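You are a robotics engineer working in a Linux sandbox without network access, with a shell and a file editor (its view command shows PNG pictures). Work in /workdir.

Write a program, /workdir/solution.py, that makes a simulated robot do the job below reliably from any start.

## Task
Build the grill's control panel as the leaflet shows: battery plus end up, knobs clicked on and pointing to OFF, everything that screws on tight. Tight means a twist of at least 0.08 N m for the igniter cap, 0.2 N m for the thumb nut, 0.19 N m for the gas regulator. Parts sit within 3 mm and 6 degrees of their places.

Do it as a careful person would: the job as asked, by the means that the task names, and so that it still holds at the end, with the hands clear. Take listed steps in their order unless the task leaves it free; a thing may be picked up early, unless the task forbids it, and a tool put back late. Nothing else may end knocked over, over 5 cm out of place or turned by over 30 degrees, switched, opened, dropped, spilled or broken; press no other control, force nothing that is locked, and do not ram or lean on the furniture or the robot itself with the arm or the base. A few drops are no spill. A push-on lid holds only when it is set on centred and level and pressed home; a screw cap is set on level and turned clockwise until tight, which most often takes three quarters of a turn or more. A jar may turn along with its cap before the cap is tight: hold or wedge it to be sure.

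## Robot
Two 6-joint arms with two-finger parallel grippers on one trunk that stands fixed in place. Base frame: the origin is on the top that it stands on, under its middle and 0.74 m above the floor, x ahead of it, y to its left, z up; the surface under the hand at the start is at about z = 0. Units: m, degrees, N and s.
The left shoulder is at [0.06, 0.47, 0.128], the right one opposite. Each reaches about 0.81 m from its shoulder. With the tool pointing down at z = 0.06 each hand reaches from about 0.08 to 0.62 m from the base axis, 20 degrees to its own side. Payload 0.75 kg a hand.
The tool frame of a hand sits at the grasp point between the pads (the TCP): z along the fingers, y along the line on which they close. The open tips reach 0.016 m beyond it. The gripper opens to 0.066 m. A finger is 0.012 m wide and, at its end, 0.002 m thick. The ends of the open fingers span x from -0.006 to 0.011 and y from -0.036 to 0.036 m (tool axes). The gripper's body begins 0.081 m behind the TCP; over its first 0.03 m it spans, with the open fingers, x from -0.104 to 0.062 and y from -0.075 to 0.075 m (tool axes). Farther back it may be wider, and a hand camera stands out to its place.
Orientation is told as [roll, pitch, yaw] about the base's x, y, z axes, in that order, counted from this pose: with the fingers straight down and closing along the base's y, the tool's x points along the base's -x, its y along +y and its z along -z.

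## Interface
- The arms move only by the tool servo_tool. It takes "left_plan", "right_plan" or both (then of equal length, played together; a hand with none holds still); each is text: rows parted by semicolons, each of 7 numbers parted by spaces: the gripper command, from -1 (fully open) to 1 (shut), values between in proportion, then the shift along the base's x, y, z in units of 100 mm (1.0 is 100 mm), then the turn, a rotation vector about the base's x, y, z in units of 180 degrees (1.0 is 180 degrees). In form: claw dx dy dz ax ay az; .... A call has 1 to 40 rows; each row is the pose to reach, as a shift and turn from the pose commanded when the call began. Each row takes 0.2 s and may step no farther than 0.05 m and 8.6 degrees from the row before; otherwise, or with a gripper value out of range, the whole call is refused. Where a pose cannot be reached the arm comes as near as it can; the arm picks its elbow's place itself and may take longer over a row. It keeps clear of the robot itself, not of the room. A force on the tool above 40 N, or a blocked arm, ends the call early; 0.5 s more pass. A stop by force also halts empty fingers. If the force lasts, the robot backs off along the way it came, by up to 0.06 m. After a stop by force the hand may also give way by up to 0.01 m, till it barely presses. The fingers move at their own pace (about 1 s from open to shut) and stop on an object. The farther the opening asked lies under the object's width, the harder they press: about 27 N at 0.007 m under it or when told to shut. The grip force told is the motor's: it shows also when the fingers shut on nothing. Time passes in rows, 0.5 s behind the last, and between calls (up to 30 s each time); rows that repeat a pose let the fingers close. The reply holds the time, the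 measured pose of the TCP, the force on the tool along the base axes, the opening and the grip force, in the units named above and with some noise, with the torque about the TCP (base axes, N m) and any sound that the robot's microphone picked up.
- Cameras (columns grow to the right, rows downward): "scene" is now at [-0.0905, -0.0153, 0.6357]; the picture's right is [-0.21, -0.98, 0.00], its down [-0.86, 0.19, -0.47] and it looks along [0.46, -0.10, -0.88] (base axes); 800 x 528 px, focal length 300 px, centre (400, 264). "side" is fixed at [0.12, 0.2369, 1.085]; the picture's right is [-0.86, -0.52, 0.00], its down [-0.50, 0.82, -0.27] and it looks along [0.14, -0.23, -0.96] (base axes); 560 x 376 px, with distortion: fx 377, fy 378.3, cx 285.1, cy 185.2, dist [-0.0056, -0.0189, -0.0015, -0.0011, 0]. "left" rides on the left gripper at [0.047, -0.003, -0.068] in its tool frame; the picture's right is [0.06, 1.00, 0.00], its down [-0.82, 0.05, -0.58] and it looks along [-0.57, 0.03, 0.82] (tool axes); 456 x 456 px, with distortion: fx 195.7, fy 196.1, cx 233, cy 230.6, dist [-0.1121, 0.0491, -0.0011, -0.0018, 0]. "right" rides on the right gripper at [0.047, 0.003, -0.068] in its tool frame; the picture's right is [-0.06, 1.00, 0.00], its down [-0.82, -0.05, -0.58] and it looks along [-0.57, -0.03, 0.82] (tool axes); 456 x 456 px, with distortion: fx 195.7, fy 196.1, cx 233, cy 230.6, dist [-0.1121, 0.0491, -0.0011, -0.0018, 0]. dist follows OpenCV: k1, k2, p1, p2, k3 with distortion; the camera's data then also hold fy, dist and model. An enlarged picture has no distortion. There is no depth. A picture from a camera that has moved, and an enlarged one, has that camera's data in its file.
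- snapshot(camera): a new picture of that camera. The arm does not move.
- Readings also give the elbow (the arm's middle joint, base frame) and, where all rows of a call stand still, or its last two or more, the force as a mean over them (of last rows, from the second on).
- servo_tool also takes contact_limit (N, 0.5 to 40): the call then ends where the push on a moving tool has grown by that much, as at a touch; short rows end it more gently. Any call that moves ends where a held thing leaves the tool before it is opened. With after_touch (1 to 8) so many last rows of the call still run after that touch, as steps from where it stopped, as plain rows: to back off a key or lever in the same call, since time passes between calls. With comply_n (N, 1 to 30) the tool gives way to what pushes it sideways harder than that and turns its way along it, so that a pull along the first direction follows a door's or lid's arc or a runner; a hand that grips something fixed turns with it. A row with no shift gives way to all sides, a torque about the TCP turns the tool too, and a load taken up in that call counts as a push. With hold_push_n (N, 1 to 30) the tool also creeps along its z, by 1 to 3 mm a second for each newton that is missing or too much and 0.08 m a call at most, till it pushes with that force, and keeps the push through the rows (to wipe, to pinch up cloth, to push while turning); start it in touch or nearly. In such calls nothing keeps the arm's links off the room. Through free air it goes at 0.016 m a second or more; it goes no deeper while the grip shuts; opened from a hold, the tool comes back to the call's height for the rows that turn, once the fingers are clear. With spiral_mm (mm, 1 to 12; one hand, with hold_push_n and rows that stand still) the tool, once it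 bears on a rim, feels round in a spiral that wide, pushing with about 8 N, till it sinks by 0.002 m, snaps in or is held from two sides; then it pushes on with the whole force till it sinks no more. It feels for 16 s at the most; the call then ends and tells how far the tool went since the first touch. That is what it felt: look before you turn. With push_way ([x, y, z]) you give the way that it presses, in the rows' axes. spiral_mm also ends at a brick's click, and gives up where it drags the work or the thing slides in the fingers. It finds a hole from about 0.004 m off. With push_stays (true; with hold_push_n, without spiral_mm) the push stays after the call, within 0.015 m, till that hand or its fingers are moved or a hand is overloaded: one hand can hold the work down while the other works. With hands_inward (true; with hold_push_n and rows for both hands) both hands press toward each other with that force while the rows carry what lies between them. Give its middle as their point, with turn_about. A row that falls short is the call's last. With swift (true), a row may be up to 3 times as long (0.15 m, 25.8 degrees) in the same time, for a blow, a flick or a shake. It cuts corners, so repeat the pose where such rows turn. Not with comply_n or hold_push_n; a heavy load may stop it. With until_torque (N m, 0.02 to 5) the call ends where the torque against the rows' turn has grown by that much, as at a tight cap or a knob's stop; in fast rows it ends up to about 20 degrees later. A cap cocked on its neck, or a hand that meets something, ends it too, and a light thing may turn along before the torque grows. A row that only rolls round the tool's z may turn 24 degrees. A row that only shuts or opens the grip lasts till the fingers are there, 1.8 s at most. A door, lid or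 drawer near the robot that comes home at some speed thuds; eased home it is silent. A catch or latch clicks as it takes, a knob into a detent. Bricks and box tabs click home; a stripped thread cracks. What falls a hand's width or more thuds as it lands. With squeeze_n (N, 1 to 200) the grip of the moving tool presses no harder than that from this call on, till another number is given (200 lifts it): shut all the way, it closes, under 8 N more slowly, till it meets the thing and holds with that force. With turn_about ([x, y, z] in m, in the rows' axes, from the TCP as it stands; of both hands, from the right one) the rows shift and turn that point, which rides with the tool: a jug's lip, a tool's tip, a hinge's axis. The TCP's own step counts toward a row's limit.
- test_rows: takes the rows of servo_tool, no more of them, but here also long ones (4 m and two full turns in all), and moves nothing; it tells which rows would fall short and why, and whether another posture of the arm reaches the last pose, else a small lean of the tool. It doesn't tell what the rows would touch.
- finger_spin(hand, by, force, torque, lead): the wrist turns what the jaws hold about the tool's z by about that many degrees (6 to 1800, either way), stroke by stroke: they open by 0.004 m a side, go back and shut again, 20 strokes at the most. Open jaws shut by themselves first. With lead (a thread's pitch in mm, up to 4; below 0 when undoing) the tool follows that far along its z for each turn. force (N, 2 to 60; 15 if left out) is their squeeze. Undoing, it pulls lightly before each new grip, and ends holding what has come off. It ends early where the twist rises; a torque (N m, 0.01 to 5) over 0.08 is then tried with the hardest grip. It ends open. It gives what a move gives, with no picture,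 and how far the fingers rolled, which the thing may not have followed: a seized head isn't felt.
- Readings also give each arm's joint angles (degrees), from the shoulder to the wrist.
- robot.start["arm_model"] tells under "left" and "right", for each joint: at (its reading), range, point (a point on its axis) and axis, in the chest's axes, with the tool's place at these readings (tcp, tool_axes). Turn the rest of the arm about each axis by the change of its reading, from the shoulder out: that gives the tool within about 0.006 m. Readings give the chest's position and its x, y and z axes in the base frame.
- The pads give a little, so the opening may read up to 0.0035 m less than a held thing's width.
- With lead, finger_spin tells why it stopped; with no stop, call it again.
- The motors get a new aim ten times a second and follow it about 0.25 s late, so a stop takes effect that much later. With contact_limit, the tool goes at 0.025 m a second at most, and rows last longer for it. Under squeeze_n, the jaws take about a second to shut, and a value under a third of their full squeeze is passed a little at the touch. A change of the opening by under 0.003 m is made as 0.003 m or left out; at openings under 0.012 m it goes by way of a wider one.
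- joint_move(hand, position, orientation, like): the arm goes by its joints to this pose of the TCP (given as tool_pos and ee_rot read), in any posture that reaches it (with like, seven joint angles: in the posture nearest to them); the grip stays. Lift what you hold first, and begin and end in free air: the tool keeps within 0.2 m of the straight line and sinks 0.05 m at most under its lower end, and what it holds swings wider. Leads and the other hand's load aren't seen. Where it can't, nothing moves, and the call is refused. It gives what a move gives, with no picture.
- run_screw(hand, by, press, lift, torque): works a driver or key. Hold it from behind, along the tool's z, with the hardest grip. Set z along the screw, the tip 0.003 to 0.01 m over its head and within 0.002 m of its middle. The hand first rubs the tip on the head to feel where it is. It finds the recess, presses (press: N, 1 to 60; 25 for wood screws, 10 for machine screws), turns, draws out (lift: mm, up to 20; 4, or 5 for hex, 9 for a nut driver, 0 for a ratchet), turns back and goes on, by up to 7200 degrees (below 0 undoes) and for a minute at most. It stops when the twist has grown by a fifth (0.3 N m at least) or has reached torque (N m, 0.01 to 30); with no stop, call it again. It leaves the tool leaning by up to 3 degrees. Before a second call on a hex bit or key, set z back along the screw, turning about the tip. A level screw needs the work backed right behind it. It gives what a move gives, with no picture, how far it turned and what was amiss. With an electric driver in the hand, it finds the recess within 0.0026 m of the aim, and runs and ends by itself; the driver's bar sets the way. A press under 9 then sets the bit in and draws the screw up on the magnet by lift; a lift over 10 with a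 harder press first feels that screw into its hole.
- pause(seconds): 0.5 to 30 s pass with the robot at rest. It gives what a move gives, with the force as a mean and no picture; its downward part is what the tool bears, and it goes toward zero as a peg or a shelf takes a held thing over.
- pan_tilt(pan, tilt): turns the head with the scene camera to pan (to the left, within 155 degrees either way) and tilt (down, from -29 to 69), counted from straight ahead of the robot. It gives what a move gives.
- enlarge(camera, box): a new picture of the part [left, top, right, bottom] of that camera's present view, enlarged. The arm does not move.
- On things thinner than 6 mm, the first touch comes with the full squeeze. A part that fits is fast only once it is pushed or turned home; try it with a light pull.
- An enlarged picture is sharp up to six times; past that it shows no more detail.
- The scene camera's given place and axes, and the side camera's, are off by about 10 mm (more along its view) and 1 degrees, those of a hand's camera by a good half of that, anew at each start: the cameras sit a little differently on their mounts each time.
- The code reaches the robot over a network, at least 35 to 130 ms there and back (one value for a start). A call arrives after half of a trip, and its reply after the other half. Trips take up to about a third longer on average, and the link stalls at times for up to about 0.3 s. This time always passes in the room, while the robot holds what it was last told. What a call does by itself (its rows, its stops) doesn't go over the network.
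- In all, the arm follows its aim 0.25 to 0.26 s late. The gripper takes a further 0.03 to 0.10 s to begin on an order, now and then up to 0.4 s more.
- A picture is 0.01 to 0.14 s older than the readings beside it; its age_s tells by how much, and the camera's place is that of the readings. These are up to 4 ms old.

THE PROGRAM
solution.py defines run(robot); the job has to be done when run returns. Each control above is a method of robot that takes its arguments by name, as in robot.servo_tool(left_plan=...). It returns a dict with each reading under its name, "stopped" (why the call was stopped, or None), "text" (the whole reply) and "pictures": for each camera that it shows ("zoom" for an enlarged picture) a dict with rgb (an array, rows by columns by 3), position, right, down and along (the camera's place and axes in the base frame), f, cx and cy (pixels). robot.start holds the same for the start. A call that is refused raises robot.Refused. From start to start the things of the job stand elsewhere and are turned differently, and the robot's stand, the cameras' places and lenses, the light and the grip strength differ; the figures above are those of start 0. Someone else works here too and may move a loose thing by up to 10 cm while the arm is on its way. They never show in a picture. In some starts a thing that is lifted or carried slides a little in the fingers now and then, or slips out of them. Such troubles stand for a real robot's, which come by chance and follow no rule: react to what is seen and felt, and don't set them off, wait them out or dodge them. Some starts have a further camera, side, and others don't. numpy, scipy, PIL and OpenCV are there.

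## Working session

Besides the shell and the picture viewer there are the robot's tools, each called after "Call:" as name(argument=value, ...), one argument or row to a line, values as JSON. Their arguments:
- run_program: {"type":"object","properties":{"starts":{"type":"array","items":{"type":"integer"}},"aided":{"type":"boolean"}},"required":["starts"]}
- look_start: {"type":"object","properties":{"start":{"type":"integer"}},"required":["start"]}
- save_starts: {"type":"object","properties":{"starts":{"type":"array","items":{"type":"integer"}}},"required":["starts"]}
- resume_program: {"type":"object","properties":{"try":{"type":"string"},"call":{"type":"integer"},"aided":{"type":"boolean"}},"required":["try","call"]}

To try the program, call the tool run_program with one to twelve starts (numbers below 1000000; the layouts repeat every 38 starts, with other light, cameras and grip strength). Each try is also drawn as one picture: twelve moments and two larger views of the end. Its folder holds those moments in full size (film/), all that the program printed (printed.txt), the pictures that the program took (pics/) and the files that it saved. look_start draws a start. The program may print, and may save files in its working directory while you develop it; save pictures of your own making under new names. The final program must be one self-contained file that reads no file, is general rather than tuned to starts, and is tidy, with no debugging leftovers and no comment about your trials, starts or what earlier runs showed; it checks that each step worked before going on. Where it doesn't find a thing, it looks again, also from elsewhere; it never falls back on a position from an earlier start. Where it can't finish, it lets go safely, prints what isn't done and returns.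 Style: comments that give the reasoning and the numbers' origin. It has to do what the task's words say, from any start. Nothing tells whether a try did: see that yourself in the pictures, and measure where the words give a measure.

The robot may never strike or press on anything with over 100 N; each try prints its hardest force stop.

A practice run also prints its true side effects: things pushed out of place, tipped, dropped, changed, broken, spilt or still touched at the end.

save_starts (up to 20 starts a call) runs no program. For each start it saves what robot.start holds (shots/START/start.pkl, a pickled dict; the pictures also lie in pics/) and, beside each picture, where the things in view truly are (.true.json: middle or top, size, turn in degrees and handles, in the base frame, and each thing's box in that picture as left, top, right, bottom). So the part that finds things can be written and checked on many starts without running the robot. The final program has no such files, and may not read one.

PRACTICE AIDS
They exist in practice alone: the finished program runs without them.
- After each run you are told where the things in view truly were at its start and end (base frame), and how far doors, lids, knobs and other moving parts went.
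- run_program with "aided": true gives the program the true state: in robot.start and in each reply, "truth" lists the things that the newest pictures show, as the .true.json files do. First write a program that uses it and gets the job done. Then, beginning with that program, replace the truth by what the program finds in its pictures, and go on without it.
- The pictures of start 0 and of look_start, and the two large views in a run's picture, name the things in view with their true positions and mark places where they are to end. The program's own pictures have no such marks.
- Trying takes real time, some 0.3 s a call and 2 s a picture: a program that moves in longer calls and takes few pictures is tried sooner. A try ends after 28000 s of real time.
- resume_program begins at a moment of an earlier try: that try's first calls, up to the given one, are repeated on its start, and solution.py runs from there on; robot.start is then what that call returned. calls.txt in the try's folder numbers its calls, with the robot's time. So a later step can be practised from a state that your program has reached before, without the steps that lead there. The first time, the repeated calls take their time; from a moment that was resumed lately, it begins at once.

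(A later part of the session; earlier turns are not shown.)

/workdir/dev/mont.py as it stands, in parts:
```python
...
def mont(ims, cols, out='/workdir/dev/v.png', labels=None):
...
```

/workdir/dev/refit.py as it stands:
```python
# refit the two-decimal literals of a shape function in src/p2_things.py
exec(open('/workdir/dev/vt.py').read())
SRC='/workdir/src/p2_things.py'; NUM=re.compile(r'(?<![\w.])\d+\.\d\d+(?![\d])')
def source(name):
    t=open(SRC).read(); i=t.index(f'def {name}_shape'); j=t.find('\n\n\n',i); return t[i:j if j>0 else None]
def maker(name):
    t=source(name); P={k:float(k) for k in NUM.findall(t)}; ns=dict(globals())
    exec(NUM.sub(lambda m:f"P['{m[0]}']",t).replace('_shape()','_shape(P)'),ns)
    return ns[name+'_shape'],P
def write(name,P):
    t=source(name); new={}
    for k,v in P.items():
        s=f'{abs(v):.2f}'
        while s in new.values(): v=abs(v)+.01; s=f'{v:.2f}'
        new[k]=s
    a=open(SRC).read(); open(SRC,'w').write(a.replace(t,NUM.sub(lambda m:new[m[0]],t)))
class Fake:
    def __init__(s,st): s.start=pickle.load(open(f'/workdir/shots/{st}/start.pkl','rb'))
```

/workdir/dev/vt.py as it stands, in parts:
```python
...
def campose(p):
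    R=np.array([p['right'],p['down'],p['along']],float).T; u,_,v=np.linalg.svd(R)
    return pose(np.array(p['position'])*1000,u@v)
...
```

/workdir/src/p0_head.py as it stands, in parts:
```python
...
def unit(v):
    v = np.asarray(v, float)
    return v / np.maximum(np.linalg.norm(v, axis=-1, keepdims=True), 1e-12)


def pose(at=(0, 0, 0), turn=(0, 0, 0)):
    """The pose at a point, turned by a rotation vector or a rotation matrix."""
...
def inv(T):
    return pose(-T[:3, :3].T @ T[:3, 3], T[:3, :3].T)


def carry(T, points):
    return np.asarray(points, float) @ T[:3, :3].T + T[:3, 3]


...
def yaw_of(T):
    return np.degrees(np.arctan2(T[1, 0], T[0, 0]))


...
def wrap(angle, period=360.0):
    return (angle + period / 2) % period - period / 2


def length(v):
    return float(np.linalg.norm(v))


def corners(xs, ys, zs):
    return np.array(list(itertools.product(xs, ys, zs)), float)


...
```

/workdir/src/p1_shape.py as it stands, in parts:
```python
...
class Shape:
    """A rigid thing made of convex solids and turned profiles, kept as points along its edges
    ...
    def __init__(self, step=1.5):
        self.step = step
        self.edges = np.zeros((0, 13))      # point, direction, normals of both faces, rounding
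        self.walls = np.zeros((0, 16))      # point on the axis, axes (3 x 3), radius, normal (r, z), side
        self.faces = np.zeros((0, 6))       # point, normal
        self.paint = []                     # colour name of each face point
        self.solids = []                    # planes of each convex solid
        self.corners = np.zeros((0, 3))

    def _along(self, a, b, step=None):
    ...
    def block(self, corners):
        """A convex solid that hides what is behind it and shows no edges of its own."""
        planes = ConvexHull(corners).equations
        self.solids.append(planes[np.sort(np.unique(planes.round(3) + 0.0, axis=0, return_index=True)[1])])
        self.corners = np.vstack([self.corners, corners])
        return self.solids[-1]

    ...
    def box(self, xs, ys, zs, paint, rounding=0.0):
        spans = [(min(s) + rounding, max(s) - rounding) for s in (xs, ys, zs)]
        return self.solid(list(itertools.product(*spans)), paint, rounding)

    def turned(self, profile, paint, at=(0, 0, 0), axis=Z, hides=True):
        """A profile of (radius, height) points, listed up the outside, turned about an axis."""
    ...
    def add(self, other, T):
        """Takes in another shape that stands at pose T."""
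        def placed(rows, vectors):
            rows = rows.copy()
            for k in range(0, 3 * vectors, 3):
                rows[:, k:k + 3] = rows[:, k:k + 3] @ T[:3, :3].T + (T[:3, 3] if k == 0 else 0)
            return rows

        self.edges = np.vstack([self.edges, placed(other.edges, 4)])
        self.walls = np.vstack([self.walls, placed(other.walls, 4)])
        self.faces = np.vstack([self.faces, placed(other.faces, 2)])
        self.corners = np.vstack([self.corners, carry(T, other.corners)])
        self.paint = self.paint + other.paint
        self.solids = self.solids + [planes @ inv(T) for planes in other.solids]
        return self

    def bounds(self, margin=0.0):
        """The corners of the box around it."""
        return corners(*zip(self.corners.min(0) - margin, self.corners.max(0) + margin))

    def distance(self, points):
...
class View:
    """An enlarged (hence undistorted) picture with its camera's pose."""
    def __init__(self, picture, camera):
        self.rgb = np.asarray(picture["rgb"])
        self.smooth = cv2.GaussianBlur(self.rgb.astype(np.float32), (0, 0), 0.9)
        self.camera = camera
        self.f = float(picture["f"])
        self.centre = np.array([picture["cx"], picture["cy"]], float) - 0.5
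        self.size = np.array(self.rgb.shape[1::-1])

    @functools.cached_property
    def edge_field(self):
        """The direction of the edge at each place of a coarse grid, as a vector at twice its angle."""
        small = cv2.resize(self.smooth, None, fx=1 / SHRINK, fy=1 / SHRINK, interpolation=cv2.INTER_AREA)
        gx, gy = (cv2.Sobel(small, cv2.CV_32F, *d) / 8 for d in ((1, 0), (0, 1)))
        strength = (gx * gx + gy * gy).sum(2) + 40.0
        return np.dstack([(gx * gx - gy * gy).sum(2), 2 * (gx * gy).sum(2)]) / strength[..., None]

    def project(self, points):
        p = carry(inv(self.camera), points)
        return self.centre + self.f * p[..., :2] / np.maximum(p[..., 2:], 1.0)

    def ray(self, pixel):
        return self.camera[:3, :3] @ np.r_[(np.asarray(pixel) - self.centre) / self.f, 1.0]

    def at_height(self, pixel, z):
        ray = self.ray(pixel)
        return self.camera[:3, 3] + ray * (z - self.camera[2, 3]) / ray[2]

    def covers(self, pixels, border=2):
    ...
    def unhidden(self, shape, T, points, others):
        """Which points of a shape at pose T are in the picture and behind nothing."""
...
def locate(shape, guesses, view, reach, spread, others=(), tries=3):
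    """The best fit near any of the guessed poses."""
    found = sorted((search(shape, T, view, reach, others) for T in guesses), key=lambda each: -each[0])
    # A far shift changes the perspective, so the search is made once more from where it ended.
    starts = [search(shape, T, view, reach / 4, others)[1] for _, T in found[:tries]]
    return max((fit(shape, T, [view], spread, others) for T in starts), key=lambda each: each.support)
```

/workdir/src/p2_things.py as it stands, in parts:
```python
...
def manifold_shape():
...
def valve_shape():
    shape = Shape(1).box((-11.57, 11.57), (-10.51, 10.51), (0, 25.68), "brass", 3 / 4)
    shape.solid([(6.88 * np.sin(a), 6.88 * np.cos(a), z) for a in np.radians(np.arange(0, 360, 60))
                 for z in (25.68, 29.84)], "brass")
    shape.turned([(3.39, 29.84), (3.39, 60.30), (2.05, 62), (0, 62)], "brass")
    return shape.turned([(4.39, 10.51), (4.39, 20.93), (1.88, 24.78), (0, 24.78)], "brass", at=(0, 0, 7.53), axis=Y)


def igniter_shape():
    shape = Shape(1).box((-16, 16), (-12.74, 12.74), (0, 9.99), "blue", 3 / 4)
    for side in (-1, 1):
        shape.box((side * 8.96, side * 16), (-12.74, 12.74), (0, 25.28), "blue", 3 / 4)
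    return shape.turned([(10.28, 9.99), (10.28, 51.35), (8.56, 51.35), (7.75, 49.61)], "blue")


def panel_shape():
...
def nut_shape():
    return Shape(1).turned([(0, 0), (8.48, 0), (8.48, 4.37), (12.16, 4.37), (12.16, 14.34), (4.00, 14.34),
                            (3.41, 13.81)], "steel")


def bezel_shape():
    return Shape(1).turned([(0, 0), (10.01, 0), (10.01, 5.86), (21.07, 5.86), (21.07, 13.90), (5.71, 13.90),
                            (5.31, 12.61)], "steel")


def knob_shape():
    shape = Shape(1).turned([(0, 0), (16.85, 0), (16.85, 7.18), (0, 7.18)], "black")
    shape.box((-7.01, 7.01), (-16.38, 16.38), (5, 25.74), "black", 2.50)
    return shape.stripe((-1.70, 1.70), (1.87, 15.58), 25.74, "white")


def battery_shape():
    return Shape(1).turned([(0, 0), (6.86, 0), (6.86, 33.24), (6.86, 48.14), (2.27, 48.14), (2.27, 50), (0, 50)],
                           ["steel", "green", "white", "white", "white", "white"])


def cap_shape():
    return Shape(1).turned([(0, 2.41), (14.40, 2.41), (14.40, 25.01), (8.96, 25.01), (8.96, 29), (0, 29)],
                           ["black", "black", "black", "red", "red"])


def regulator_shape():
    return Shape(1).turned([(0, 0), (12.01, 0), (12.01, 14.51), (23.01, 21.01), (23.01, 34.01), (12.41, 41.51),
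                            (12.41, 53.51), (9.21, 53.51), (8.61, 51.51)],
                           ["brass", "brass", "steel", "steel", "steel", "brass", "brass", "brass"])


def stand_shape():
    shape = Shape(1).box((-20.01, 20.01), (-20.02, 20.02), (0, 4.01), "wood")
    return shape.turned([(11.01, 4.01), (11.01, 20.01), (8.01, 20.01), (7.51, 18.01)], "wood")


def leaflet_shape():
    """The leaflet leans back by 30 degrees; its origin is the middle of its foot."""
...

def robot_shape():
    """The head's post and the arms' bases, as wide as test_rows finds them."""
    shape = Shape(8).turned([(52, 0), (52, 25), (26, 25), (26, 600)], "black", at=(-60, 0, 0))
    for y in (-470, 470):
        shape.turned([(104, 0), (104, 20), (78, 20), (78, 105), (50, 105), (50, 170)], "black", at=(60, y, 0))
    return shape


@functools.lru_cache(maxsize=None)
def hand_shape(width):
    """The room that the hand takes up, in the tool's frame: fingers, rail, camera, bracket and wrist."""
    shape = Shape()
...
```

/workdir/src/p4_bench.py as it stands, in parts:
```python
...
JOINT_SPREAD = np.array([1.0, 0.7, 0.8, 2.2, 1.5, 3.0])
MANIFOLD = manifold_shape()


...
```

```bash
cd /workdir && python3 - <<'E'
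s=open('src/p1_shape.py').read()
s=s.replace('''        self.solids = []                    # planes of each convex solid
        self.corners = np.zeros((0, 3))
''','''        self.solids = []                    # planes of each convex solid
        self.hulls = []                     # and its corners
''')
s=s.replace('''        self.corners = np.vstack([self.corners, corners])
''','''        self.hulls.append(np.asarray(corners, float))
''')
s=s.replace('''        self.corners = np.vstack([self.corners, carry(T, other.corners)])
''','''        self.hulls = self.hulls + [carry(T, hull) for hull in other.hulls]
''')
s=s.replace('''        return corners(*zip(self.corners.min(0) - margin, self.corners.max(0) + margin))
''','''        points = np.vstack(self.hulls)
        return corners(*zip(points.min(0) - margin, points.max(0) + margin))

    @functools.cached_property
    def cloud(self):
        """Points all over it, about 5 mm apart."""
        points = np.vstack(self.hulls + [self.edges[:, :3], self.faces[:, :3]])
        return points[np.unique(np.round(points / 5), axis=0, return_index=True)[1]]
''')
s=s.replace('''    def ray(self, pixel):
        return self.camera[:3, :3] @ np.r_[(np.asarray(pixel) - self.centre) / self.f, 1.0]

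    def at_height(self, pixel, z):
        ray = self.ray(pixel)
        return self.camera[:3, 3] + ray * (z - self.camera[2, 3]) / ray[2]
''','''    def at_height(self, pixels, z):
        rays = (np.asarray(pixels) - self.centre) / self.f @ self.camera[:3, :2].T + self.camera[:3, 2]
        return self.camera[:3, 3] + rays * (z - self.camera[2, 3]) / rays[..., 2:]

    def silhouette(self, shape, T, margin=0.0):
        """The pixels that a shape at pose T covers, grown by a margin in millimetres."""
        mask = np.zeros(self.rgb.shape[:2], np.uint8)
        for hull in shape.hulls:
            points = carry(T, hull)
            depth = carry(inv(self.camera), points)[:, 2]
            if depth.max() > 10:
                rim = cv2.convexHull(np.round(np.clip(self.project(points), -2e4, 2e4)).astype(np.int32))
                cv2.fillConvexPoly(mask, rim, 1)
                cv2.polylines(mask, [rim], True, 1, 1 + int(2 * margin * self.f / depth.max()))
        return mask > 0
''')
s=s.replace('''    def project(self, points):''','''    @functools.cached_property
    def tint(self):
        """Red over blue, green over both, and brightness, as logarithms: a colour cast only shifts them."""
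        r, g, b = np.moveaxis(np.log(self.smooth + 6), -1, 0)
        return np.dstack([r - b, g - (r + b) / 2, (r + g + b) / 3])

    def project(self, points):''')
open('src/p1_shape.py','w').write(s)
s=open('src/p2_things.py').read()
s=s.replace('''                            (3.41, 13.81)], "steel")''','''                            (3.41, 13.81)], ["steel"] * 4 + ["white", "steel"])''')
s=s.replace('''                            (5.31, 12.61)], "steel")''','''                            (5.31, 12.61)], ["steel"] * 4 + ["white", "steel"])''')
s=s.replace('''["steel", "green", "white", "white", "white", "white"]''','''["steel", "green", "steel", "white", "white", "white"]''')
s+='''

MANIFOLD, LEAFLET, ROBOT = manifold_shape(), leaflet_shape(), robot_shape()


class Kind:
    """A kind of part, and how it is handled.
    period: the turn after which it looks the same (0 if round); seats: its places on the manifold;
    grips: (turn of the hand, width, height of the fingertips above its foot);
    mouth: how far above its place it first meets the work; torque: what is tight, if it screws on."""

    def __init__(self, name, shape, period, seats=(), grips=(), mouth=0.0, torque=0.0, clicks=False):
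        self.name, self.shape, self.period, self.grips = name, shape, period, grips
        self.seats = [pose((x, 0, z)) for x, z in seats]
        self.mouth, self.torque, self.clicks = mouth, torque, clicks
        self.height = shape.bounds()[:, 2].max()
        self.radius = np.linalg.norm(shape.cloud[:, :2], axis=1).max()


STEMS, POCKET, STUDS, INLET = (-58.8, 2.4, 63.6), 129.3, (-111.3, 176.1), -174.0
VALVE = Kind("valve", valve_shape(), 360, [(x, 20.7) for x in STEMS], [(90, 23, 16), (270, 23, 16)], 13)
IGNITER = Kind("igniter", igniter_shape(), 180, [(POCKET, 20.7)], [(yaw, 20.5, 32) for yaw in range(0, 360, 15)], 10)
PANEL = Kind("panel", panel_shape(), 360, [(32.4, 44.4)], [(0, 58, 3), (180, 58, 3)], 17)
NUT = Kind("thumb nut", nut_shape(), 0, [(x, 58.4) for x in STUDS], [(0, 24.5, 5)], 12, torque=0.2)
BEZEL = Kind("bezel", bezel_shape(), 0, [(x, 52.5) for x in STEMS], [(0, 42, 6)], 30)
KNOB = Kind("knob", knob_shape(), 360, [(x, 67) for x in STEMS], [(90, 14, 11), (270, 14, 11)], 16, clicks=True)
BATTERY = Kind("battery", battery_shape(), 0, [(POCKET, 30.7)], [(0, 14, 43)], 41)
CAP = Kind("igniter cap", cap_shape(), 0, [(POCKET, 58.4)], [(0, 29, 12)], 12, torque=0.08)
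REGULATOR = Kind("regulator", regulator_shape(), 0, [(INLET, 40.3)], [(0, 46, 22)], 13, torque=0.19)
STAND = Kind("stand", stand_shape(), 90)
LEAFLET_ORDER = [VALVE, IGNITER, PANEL, NUT, BEZEL, KNOB, BATTERY, CAP, REGULATOR]


class Thing:
    def __init__(self, kind, T):
        self.kind, self.T = kind, T
'''
open('src/p2_things.py','w').write(s)
s=open('src/p4_bench.py').read()
s=s.replace('MANIFOLD = manifold_shape()\n','')
open('src/p4_bench.py','w').write(s)
E
cat > src/p5_survey.py <<'E'


# ---------------------------------------------------------------------------------------------
# Finding the loose things
# ---------------------------------------------------------------------------------------------

TABLE = corners((-30, 640), (-640, 640), [0])       # as much of the top as the arms can reach

# The ranges of View.tint for each paint, counted from the table's tint, as measured on the parts.
PAINTS = {"brass": ((0.3, 0.1, -9), (9, 9, 9)), "red": ((0.15, -9, -9), (9, -0.2, 9)),
          "blue": ((-9, -0.25, -9), (-0.38, 0.02, 0)), "green": ((-0.3, 0.07, -9), (0.2, 9, -0.3)),
          "black": ((-0.45, -0.13, -9), (0.15, 0.07, -0.5)), "white": ((-0.5, -0.17, -0.25), (-0.1, 0.05, 9)),
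          "steel": ((-0.5, -0.13, -0.9), (0.15, 0.06, 9)), "wood": ((0.2, -0.06, -1.3), (1.0, 0.17, 9))}


def paint_match(view, shape, T, wood, others=()):
    """How well the colours in the picture agree with the shape's (0 to 1); each paint counts alike."""
    points, normals = shape.faces[:, :3], shape.faces[:, 3:]
    index = np.flatnonzero((unit(carry(inv(T), view.camera[:3, 3]) - points) * normals).sum(1) > 0.3)
    index = index[view.unhidden(shape, T, points[index], others)]
    u, v = np.round(view.project(carry(T, points[index]))).astype(int).T
    tint, paint = view.tint[v, u] - wood, np.array(shape.paint)[index]
    shares = [((tint[paint == name] > low) & (tint[paint == name] < high)).all(1).mean()
              for name, (low, high) in PAINTS.items() if (paint == name).sum() >= 4]
    return float(np.mean(shares)) if shares else 0.0


def table_mask(view):
    u, v = np.meshgrid(*map(np.arange, view.size))
    ground = view.at_height(np.dstack([u, v]), 0)
    ahead = (ground - view.camera[:3, 3]) @ view.camera[:3, 2] > 0
    return ahead & ((ground > TABLE.min(0)) & (ground < TABLE.max(0)))[..., :2].all(-1)


def blobs(view, wood, covered, least):
    """Patches of the table, largest first, that are not wood and that nothing known covers."""
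    tint = view.tint - wood
    odd = ((np.abs(tint[..., 0]) > 0.15) | (np.abs(tint[..., 1]) > 0.09) | (tint[..., 2] < -0.85)) & ~covered
    scale = view.f / length(view.at_height(view.size / 2, 0) - view.camera[:3, 3])
    # The gaps between the planks are under 3 mm wide.
    odd = cv2.morphologyEx(odd.astype(np.uint8), cv2.MORPH_OPEN, np.ones((int(3 * scale) + 2,) * 2))
    count, labels, stats, _ = cv2.connectedComponentsWithStats(odd)
    order = 1 + np.argsort(-stats[1:, cv2.CC_STAT_AREA])
    return [labels == k for k in order if stats[k, cv2.CC_STAT_AREA] > least * scale ** 2]


def identify(view, blob, wood, others):
    """The kind and the pose that best explain a blob, with a score from 0 to 1."""
    pixels = np.argwhere(blob)[:, ::-1]
    ground = view.at_height(pixels, 10)
    axis = np.linalg.eigh(np.cov(ground[:, :2].T))[1][:, 1]
    long = np.ptp(ground[:, :2] @ axis) > 170
    results = []
    for kind in [PANEL] if long else [each for each in LEAFLET_ORDER + [STAND] if each is not PANEL]:
        at = view.at_height(pixels.mean(0), kind.height / 2) * (1, 1, 0)
        if long:
            turns = [np.degrees(np.arctan2(axis[1], axis[0])) + np.arange(-6, 7, 2) + end for end in (0, 180)]
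        else:
            turns = np.array_split(np.arange(0, kind.period or 1, 15), max(1, kind.period // 90))
        for yaws in turns:
            found = locate(kind.shape, [pose(at, Z * yaw) for yaw in yaws], view, 12 + kind.radius / 3,
                           (10, 10, 1.5, 0.7, 0.7, 10), others, tries=1)
            covers = (view.silhouette(kind.shape, found.T, 1.5) & blob).sum() / blob.sum()
            score = found.support * paint_match(view, kind.shape, found.T, wood, others) * covers ** 0.3
            results.append((score, Thing(kind, found.T)))
    return sorted(results, key=lambda each: -each[0])
E
cat > dev/t16.py <<'E'
exec(open('/workdir/dev/refit.py').read())
NAME={'gas valve':VALVE,'knob bezel':BEZEL,'burner knob':KNOB,'thumb nut':NUT,'spark igniter':IGNITER,'igniter battery':BATTERY,'front panel':PANEL,'igniter cap':CAP,'gas regulator':REGULATOR}
ims=[]; R={}
for s in range(8):
    d=pickle.load(open(f'/workdir/runs/014_start{s}/data.pkl','rb')); v=View(d['board'],d['board']['camera'])
    L=locate(LEAFLET,[d['M']@pose((0,250,0),Z*a) for a in range(-30,31,2)],v,150,(20,20,3,1,1,4)).T
    known=[(MANIFOLD,d['M'],4),(LEAFLET,L,8),(ROBOT,pose(),8)]
    def cov(v): return ~table_mask(v)|np.any([v.silhouette(*k) for k in known],0)
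    tiles=[View(t,t['camera']) for t in d['tiles']]
    wood=np.median(np.vstack([v.tint[~cov(v)][::20] for v in tiles]),0)
    if s==int(sys.argv[1]):
      for v in tiles:
        im=v.rgb[...,::-1].copy(); c=cov(v); im[c]//=2
        for b in blobs(v,wood,c,80): im[b]=(255,0,255)
        ims.append(cv2.resize(im,(400,264),interpolation=cv2.INTER_AREA))
    t0=time.time()
    for t,z in d['zooms']:
        k=NAME[t['name']]; v=View(z,z['camera']); c=v.project(np.array(t['centre'])*1000)
        bs=blobs(v,wood,cov(v),60); b=min(bs,key=lambda b:np.linalg.norm(np.argwhere(b)[:,::-1]-c,axis=1).min())
        r=identify(v,b,wood,[(a,T,1) for a,T,m in known]); sc,th=r[0]
        dy=wrap(yaw_of(th.T)-t['yaw'],k.period) if k.period else 0
        other=max([x[0] for x in r if x[1].kind is not k],default=0)
        flip=max([x[0] for x in r if x[1].kind is k and k.period and abs(wrap(yaw_of(x[1].T)-t['yaw'],k.period))>10],default=0)
        R.setdefault(k.name,[]).append((sc,other,flip))
        if th.kind is not k or abs(dy)>4 or sc<.5: print(s,k.name,'->',th.kind.name,round(sc,2),round(dy))
print(time.time()-t0)
for k,r in R.items(): r=np.array(r); print(k,'min',r[:,0].min().round(2),'max other',r[:,1].max().round(2),'min margin flip',(r[:,0]-r[:,2]).min().round(2))
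mont(ims,4)
E
python3 dev/t16.py 2
```

```text
Traceback (most recent call last):
  File "/workdir/dev/t16.py", line 19, in <module>
    bs=blobs(v,wood,cov(v),60); b=min(bs,key=lambda b:np.linalg.norm(np.argwhere(b)[:,::-1]-c,axis=1).min())
                                  ~~~^^^^^^^^^^^^^^^^^^^^^^^^^^^^^^^^^^^^^^^^^^^^^^^^^^^^^^^^^^^^^^^^^^^^^^^
ValueError: min() iterable argument is empty
```

View /workdir/dev/v.png

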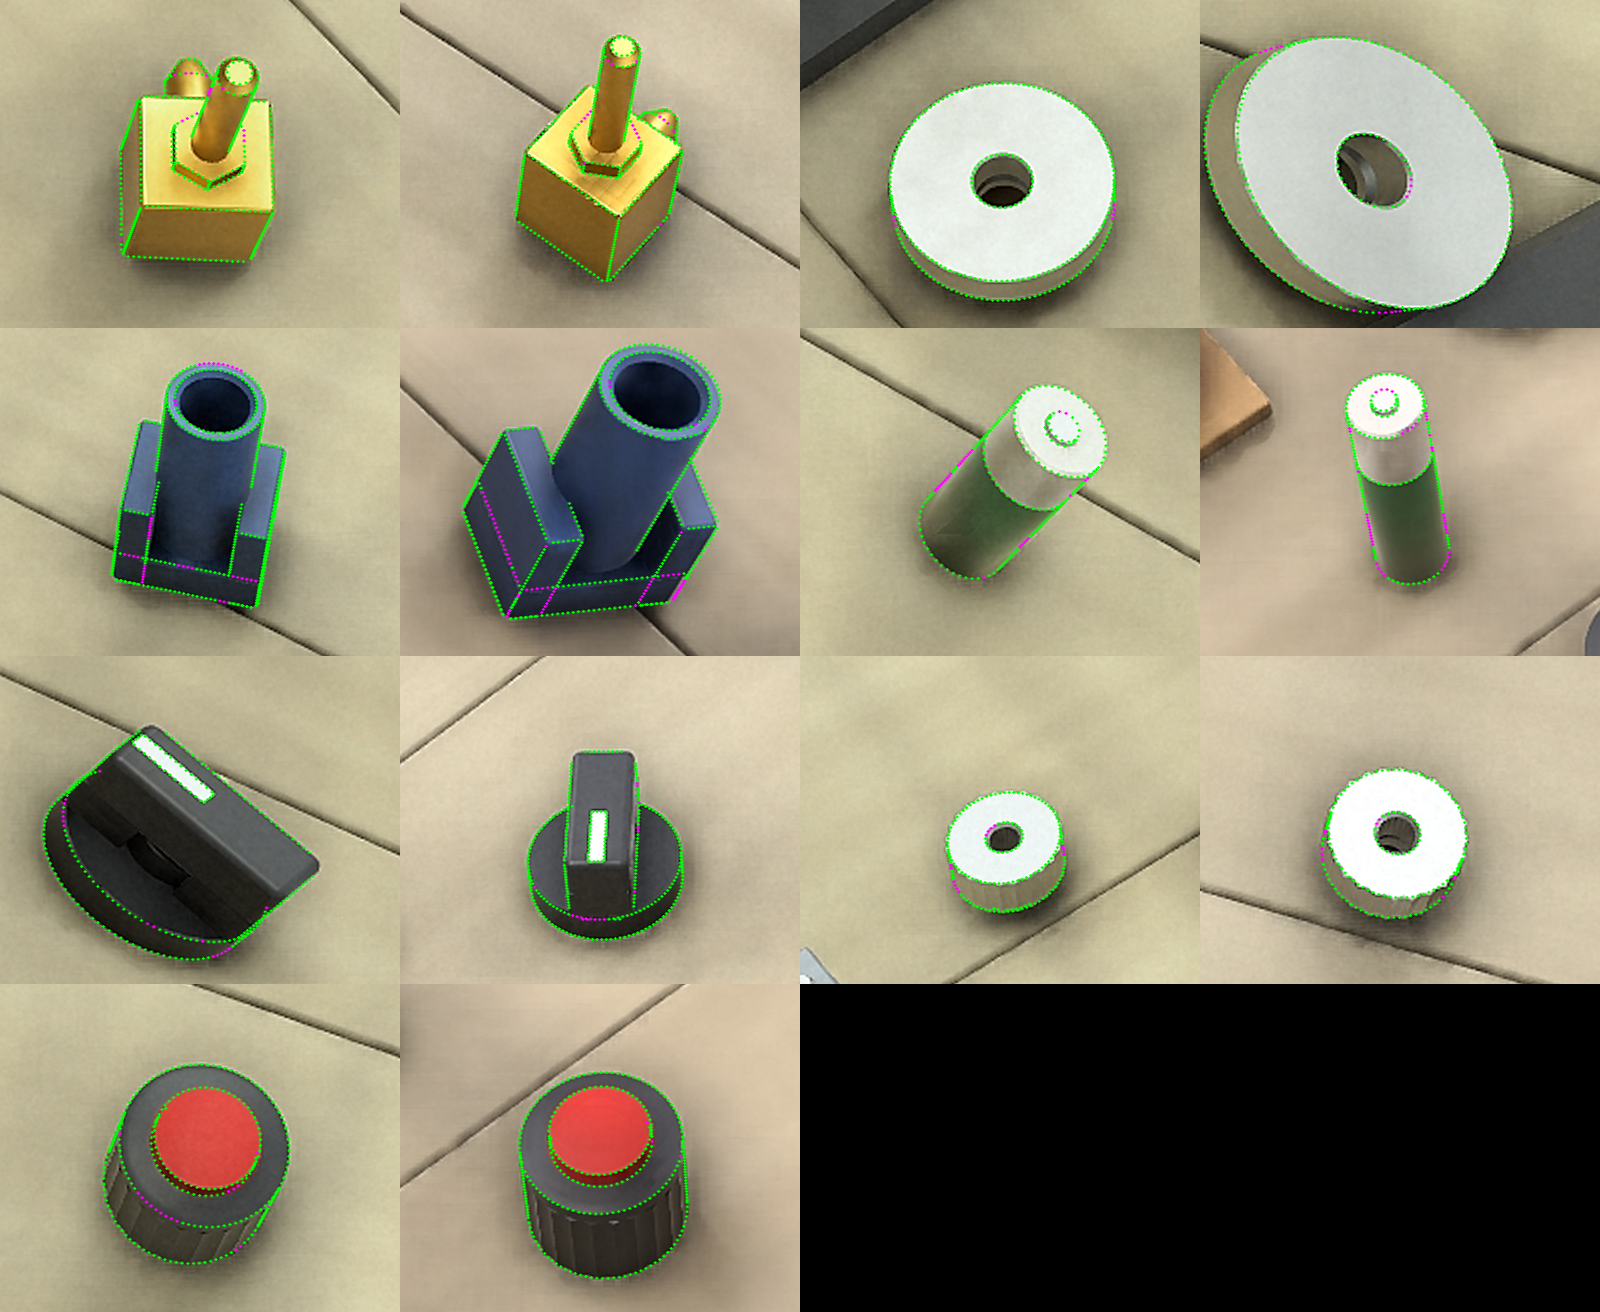

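```bash
cd /workdir && python3 - <<'E'
s=open('dev/t16.py').read()
s=s.replace("bs=blobs(v,wood,cov(v),60); b=min","bs=blobs(v,wood,cov(v),60)\n        if not bs: print('none',s,t); im=v.rgb[...,::-1].copy(); im[cov(v)]//=2; ims.append(cv2.resize(im,(400,264))); continue\n        b=min")
open('dev/t16.py','w').write(s)
E
python3 dev/t16.py 2
```

```text
none 0 {'name': 'knob bezel', 'centre': [0.258, -0.274, 0.007], 'size': [0.043, 0.043, 0.014], 'yaw': 110.0, 'tilt': 0, 'foot_top_z': [0.0, 0.014]}
0 igniter cap -> knob 0.29 0
none 0 {'name': 'knob bezel', 'centre': [0.128, -0.363, 0.007], 'size': [0.043, 0.043, 0.014], 'yaw': 174.0, 'tilt': 0, 'foot_top_z': [0.0, 0.014]}
1 panel -> panel 0.48 0
1 thumb nut -> valve 0.84 0
none 1 {'name': 'igniter cap', 'centre': [0.175, -0.342, 0.015], 'size': [0.029, 0.029, 0.029], 'yaw': -43.0, 'tilt': 0, 'foot_top_z': [0.0, 0.029]}
none 2 {'name': 'knob bezel', 'centre': [0.096, -0.022, 0.007], 'size': [0.043, 0.043, 0.014], 'yaw': 15.0, 'tilt': 0, 'foot_top_z': [0.0, 0.014]}
none 2 {'name': 'gas valve', 'centre': [0.161, 0.149, 0.031], 'size': [0.024, 0.036, 0.062], 'yaw': 119.0, 'tilt': 0, 'foot_top_z': [0.0, 0.062]}
none 2 {'name': 'knob bezel', 'centre': [0.232, 0.199, 0.007], 'size': [0.043, 0.043, 0.014], 'yaw': -96.0, 'tilt': 0, 'foot_top_z': [0.0, 0.014]}
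none 2 {'name': 'gas valve', 'centre': [0.523, 0.284, 0.031], 'size': [0.024, 0.036, 0.062], 'yaw': 3.0, 'tilt': 0, 'foot_top_z': [0.0, 0.062]}
none 2 {'name': 'knob bezel', 'centre': [0.446, 0.171, 0.007], 'size': [0.043, 0.043, 0.014], 'yaw': 143.0, 'tilt': 0, 'foot_top_z': [0.0, 0.014]}
2 panel -> igniter cap 0.4 90
none 2 {'name': 'burner knob', 'centre': [0.215, -0.115, 0.013], 'size': [0.034, 0.034, 0.026], 'yaw': 35.0, 'tilt': 0, 'foot_top_z': [0.0, 0.026]}
none 2 {'name': 'burner knob', 'centre': [0.149, -0.203, 0.013], 'size': [0.034, 0.034, 0.026], 'yaw': -117.0, 'tilt': 0, 'foot_top_z': [0.0, 0.026]}
4 knob -> igniter cap 0.87 -152
none 4 {'name': 'burner knob', 'centre': [0.145, -0.188, 0.013], 'size': [0.034, 0.034, 0.026], 'yaw': -4.0, 'tilt': 0, 'foot_top_z': [0.0, 0.026]}
5 bezel -> knob 0.16 0
5 battery -> knob 0.15 0
5 panel -> panel 0.46 0
none 6 {'name': 'spark igniter', 'centre': [0.09, 0.169, 0.026], 'size': [0.032, 0.026, 0.052], 'yaw': -75.0, 'tilt': 0, 'foot_top_z': [0.0, 0.052]}
6 panel -> panel 0.44 0
6 thumb nut -> knob 0.1 0
7 bezel -> regulator 0.55 0
none 7 {'name': 'spark igniter', 'centre': [0.31, 0.3, 0.026], 'size': [0.032, 0.026, 0.052], 'yaw': 174.0, 'tilt': 0, 'foot_top_z': [0.0, 0.052]}
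7 panel -> panel 0.47 1
6.847832202911377
valve min 0.73 max other 0.26 min margin flip 0.03
bezel min 0.16 max other 0.55 min margin flip 0.16
igniter min 0.66 max other 0.2 min margin flip 0.3
battery min 0.15 max other 0.17 min margin flip 0.15
panel min 0.4 max other 0.4 min margin flip 0.08
knob min 0.83 max other 0.87 min margin flip 0.41
thumb nut min 0.1 max other 0.84 min margin flip 0.1
igniter cap min 0.29 max other 0.29 min margin flip 0.29
```

View /workdir/dev/v.png

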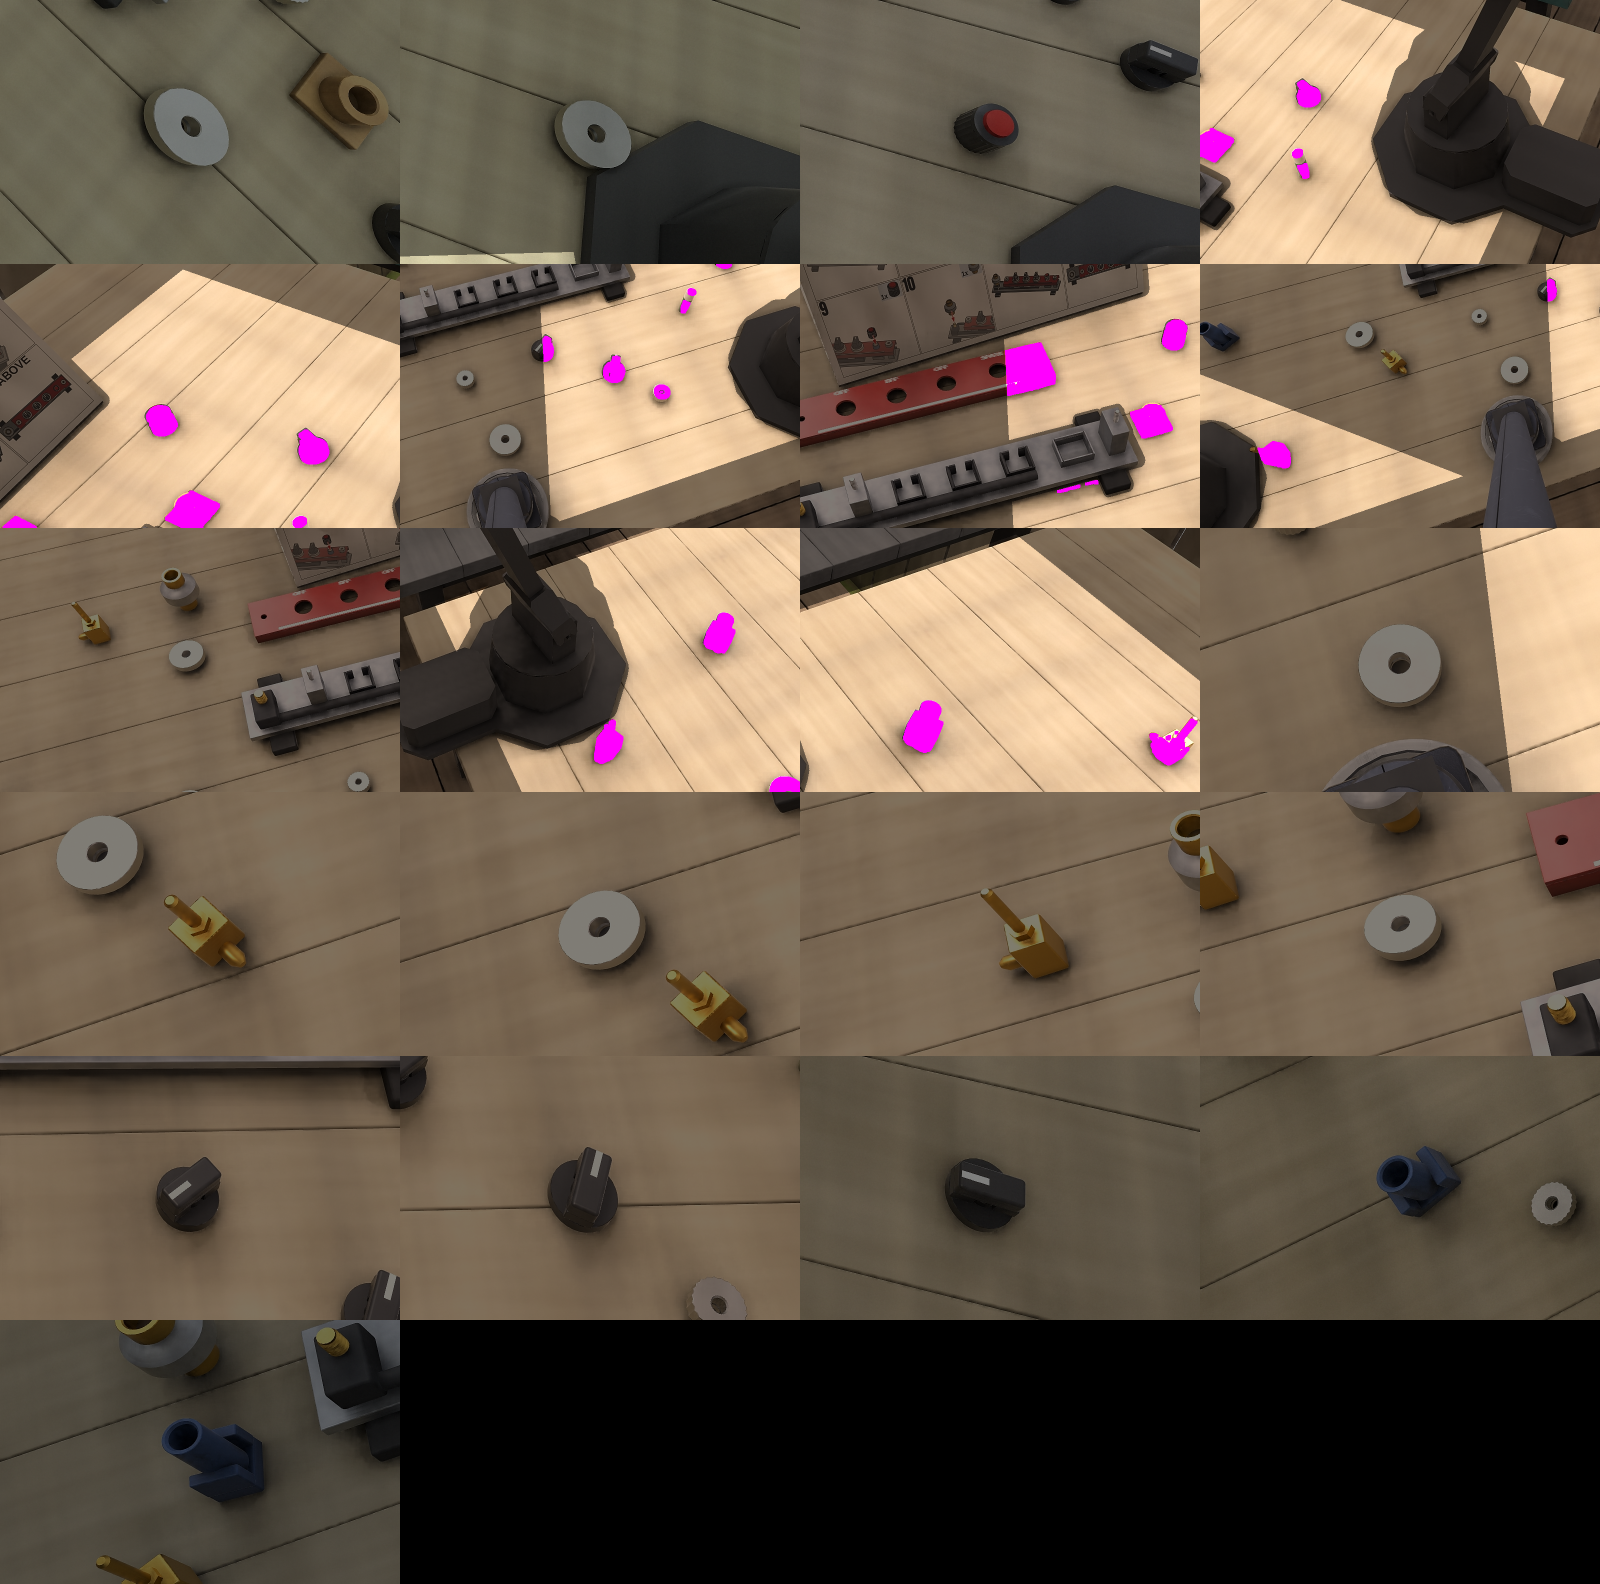

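```bash
cd /workdir && python3 - <<'E'
s=open('src/p1_shape.py').read()
s=s.replace('''            if depth.max() > 10:
                rim''','''            if depth.min() > 20:
                rim''').replace("self.f / depth.max()","self.f / depth.mean()")
open('src/p1_shape.py','w').write(s)
s=open('src/p2_things.py').read()
s=s.replace("(26, 25), (26, 600)]","(26, 25), (26, 300), (26, 550)]")
open('src/p2_things.py','w').write(s)
E
python3 dev/t16.py 9
```

```text
none 0 {'name': 'knob bezel', 'centre': [0.258, -0.274, 0.007], 'size': [0.043, 0.043, 0.014], 'yaw': 110.0, 'tilt': 0, 'foot_top_z': [0.0, 0.014]}
0 igniter cap -> knob 0.23 0
none 0 {'name': 'knob bezel', 'centre': [0.128, -0.363, 0.007], 'size': [0.043, 0.043, 0.014], 'yaw': 174.0, 'tilt': 0, 'foot_top_z': [0.0, 0.014]}
1 bezel -> igniter 0.23 0
1 panel -> panel 0.48 0
1 thumb nut -> valve 0.85 0
1 igniter cap -> knob 0.81 0
none 2 {'name': 'knob bezel', 'centre': [0.096, -0.022, 0.007], 'size': [0.043, 0.043, 0.014], 'yaw': 15.0, 'tilt': 0, 'foot_top_z': [0.0, 0.014]}
none 2 {'name': 'gas valve', 'centre': [0.161, 0.149, 0.031], 'size': [0.024, 0.036, 0.062], 'yaw': 119.0, 'tilt': 0, 'foot_top_z': [0.0, 0.062]}
none 2 {'name': 'knob bezel', 'centre': [0.232, 0.199, 0.007], 'size': [0.043, 0.043, 0.014], 'yaw': -96.0, 'tilt': 0, 'foot_top_z': [0.0, 0.014]}
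none 2 {'name': 'knob bezel', 'centre': [0.446, 0.171, 0.007], 'size': [0.043, 0.043, 0.014], 'yaw': 143.0, 'tilt': 0, 'foot_top_z': [0.0, 0.014]}
5 bezel -> knob 0.16 0
5 battery -> knob 0.15 0
5 panel -> panel 0.46 0
5 knob -> knob 0.46 -20
none 6 {'name': 'spark igniter', 'centre': [0.09, 0.169, 0.026], 'size': [0.032, 0.026, 0.052], 'yaw': -75.0, 'tilt': 0, 'foot_top_z': [0.0, 0.052]}
6 battery -> knob 0.16 0
6 panel -> panel 0.43 0
6 thumb nut -> regulator 0.16 0
none 7 {'name': 'knob bezel', 'centre': [0.102, -0.01, 0.007], 'size': [0.043, 0.043, 0.014], 'yaw': 92.0, 'tilt': 0, 'foot_top_z': [0.0, 0.014]}
7 panel -> panel 0.47 1
7.137444257736206
valve min 0.63 max other 0.26 min margin flip 0.02
bezel min 0.16 max other 0.26 min margin flip 0.16
igniter min 0.66 max other 0.2 min margin flip 0.3
battery min 0.15 max other 0.17 min margin flip 0.15
panel min 0.43 max other 0.0 min margin flip 0.07
knob min 0.46 max other 0.27 min margin flip 0.0
thumb nut min 0.16 max other 0.85 min margin flip 0.16
igniter cap min 0.23 max other 0.81 min margin flip 0.23
```

```bash
cd /workdir && cat > dev/t17.py <<'E'
exec(open('/workdir/dev/refit.py').read())
st=Fake(0).start['pictures']; a=View(st['scene'],campose(st['scene'])); b=View(st['side'],campose(st['side']))
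def plane(v,p,q):
    P=v.at_height(np.array([p,q],float),0); e=v.camera[:3,3]; n=unit(np.cross(P[0]-e,P[1]-e)); return n,n@e
for z in (30,200,400,600): print(z,b.at_height(np.array([[385,239],[450,245],[500,249],[545,251.]]),z)[:,:2].ravel())
for s in (0,1,2,3,4):
    d=pickle.load(open(f'/workdir/runs/014_start{s}/data.pkl','rb')); print(np.unique(np.round([t['camera'][:3,3] for t in d['tiles']]),axis=0).tolist())
ims=[]
for s in (0,1,2,5):
    d=pickle.load(open(f'/workdir/runs/014_start{s}/data.pkl','rb')); v=View(d['tiles'][4],d['tiles'][4]['camera']); im=v.rgb[...,::-1].copy()
    for lean,c in((0,(0,0,255)),(-.15,(0,255,0)),(-.3,(255,0,0))):
        for z in range(0,500,25): cv2.circle(im,tuple(np.round(v.project(np.array([-60+lean*z,0,z]))).astype(int).tolist()),3,c,-1)
    ims.append(cv2.resize(im,(600,396)))
mont(ims,2)
E
python3 dev/t17.py
```

```text
30 [ -49.91  -23.7  -212.12 -102.49 -335.3  -164.22 -444.   -223.65]
200 [ -22.54   18.29 -158.6   -47.8  -261.94  -99.58 -353.12 -149.44]
400 [   9.68   67.7   -95.64   16.54 -175.62  -23.54 -246.2   -62.13]
600 [  41.89  117.1   -32.68   80.88  -89.31   52.5  -139.28   25.18]
[[-125.0, 93.0, 638.0], [-83.0, -10.0, 616.0]]
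[[-91.0, 12.0, 623.0]]
[[-126.0, 81.0, 642.0], [-118.0, -76.0, 640.0], [-104.0, -14.0, 617.0]]
[[-121.0, -95.0, 640.0], [-117.0, 96.0, 643.0], [-88.0, -19.0, 613.0]]
[[-121.0, -92.0, 650.0], [-117.0, 91.0, 650.0], [-90.0, -20.0, 621.0]]
```

View /workdir/dev/v.png

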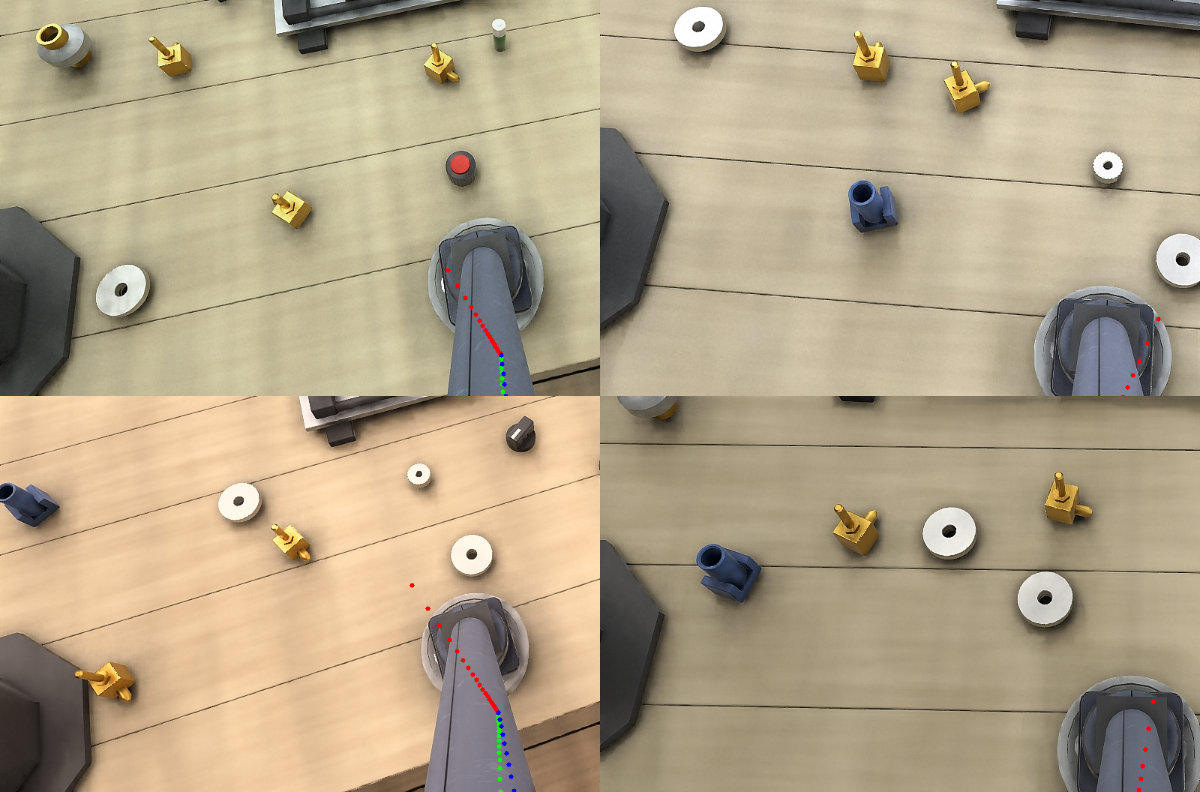

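```bash
cd /workdir && python3 - <<'E'
s=open('src/p2_things.py').read()
i=s.index('def robot_shape'); j=s.index('@functools.lru_cache')
s=s[:i]+'''def robot_shape():
    """The head's post, which leans back, and the arms' bases."""
    shape = Shape(5).turned([(50, 0), (50, 12), (42, 12), (42, 45), (0, 45)], "black")
    shape.turned([(26, 0), (26, 300)], "black", axis=(-0.3, 0, 1))
    for y in (-470, 470):
        shape.turned([(108, 0), (108, 10), (72, 10), (72, 85), (50, 85), (50, 170), (0, 170)], "black", at=(60, y, 0))
        shape.box((-140, 0), (y - 60, y + 60), (0, 70), "black")
    return shape


'''+s[j:]
open('src/p2_things.py','w').write(s)
E
cat > dev/t18.py <<'E'
exec(open('/workdir/dev/refit.py').read())
ims=[]
for s,k in ((0,4),(2,4),(5,4),(0,0),(2,6),(5,6)):
    d=pickle.load(open(f'/workdir/runs/014_start{s}/data.pkl','rb')); v=View(d['tiles'][k],d['tiles'][k]['camera']); im=v.rgb[...,::-1].copy()
    cv2.drawContours(im,cv2.findContours(v.silhouette(ROBOT,pose()).astype(np.uint8),1,2)[0],-1,(0,0,255),2)
    ims.append(cv2.resize(im,(450,297),interpolation=cv2.INTER_AREA))
mont(ims,3,out='/workdir/dev/v2.png')
E
python3 dev/t18.py; python3 dev/t16.py 9
```

```text
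1 panel -> panel 0.48 0
5 panel -> panel 0.46 0
6 panel -> panel 0.43 0
7 panel -> panel 0.47 1
7.877835512161255
valve min 0.67 max other 0.26 min margin flip 0.03
bezel min 0.92 max other 0.26 min margin flip 0.92
igniter min 0.66 max other 0.18 min margin flip 0.13
battery min 0.72 max other 0.17 min margin flip 0.72
panel min 0.43 max other 0.0 min margin flip 0.07
knob min 0.76 max other 0.27 min margin flip 0.42
thumb nut min 0.84 max other 0.33 min margin flip 0.84
igniter cap min 0.89 max other 0.23 min margin flip 0.89Traceback (most recent call last):
  File "/workdir/dev/t16.py", line 30, in <module>
    mont(ims,4)
    ~~~~^^^^^^^
  File "/workdir/dev/mont.py", line 3, in mont
    h=max(i.shape[0] for i in ims); w=max(i.shape[1] for i in ims)
ValueError: max() iterable argument is empty
```

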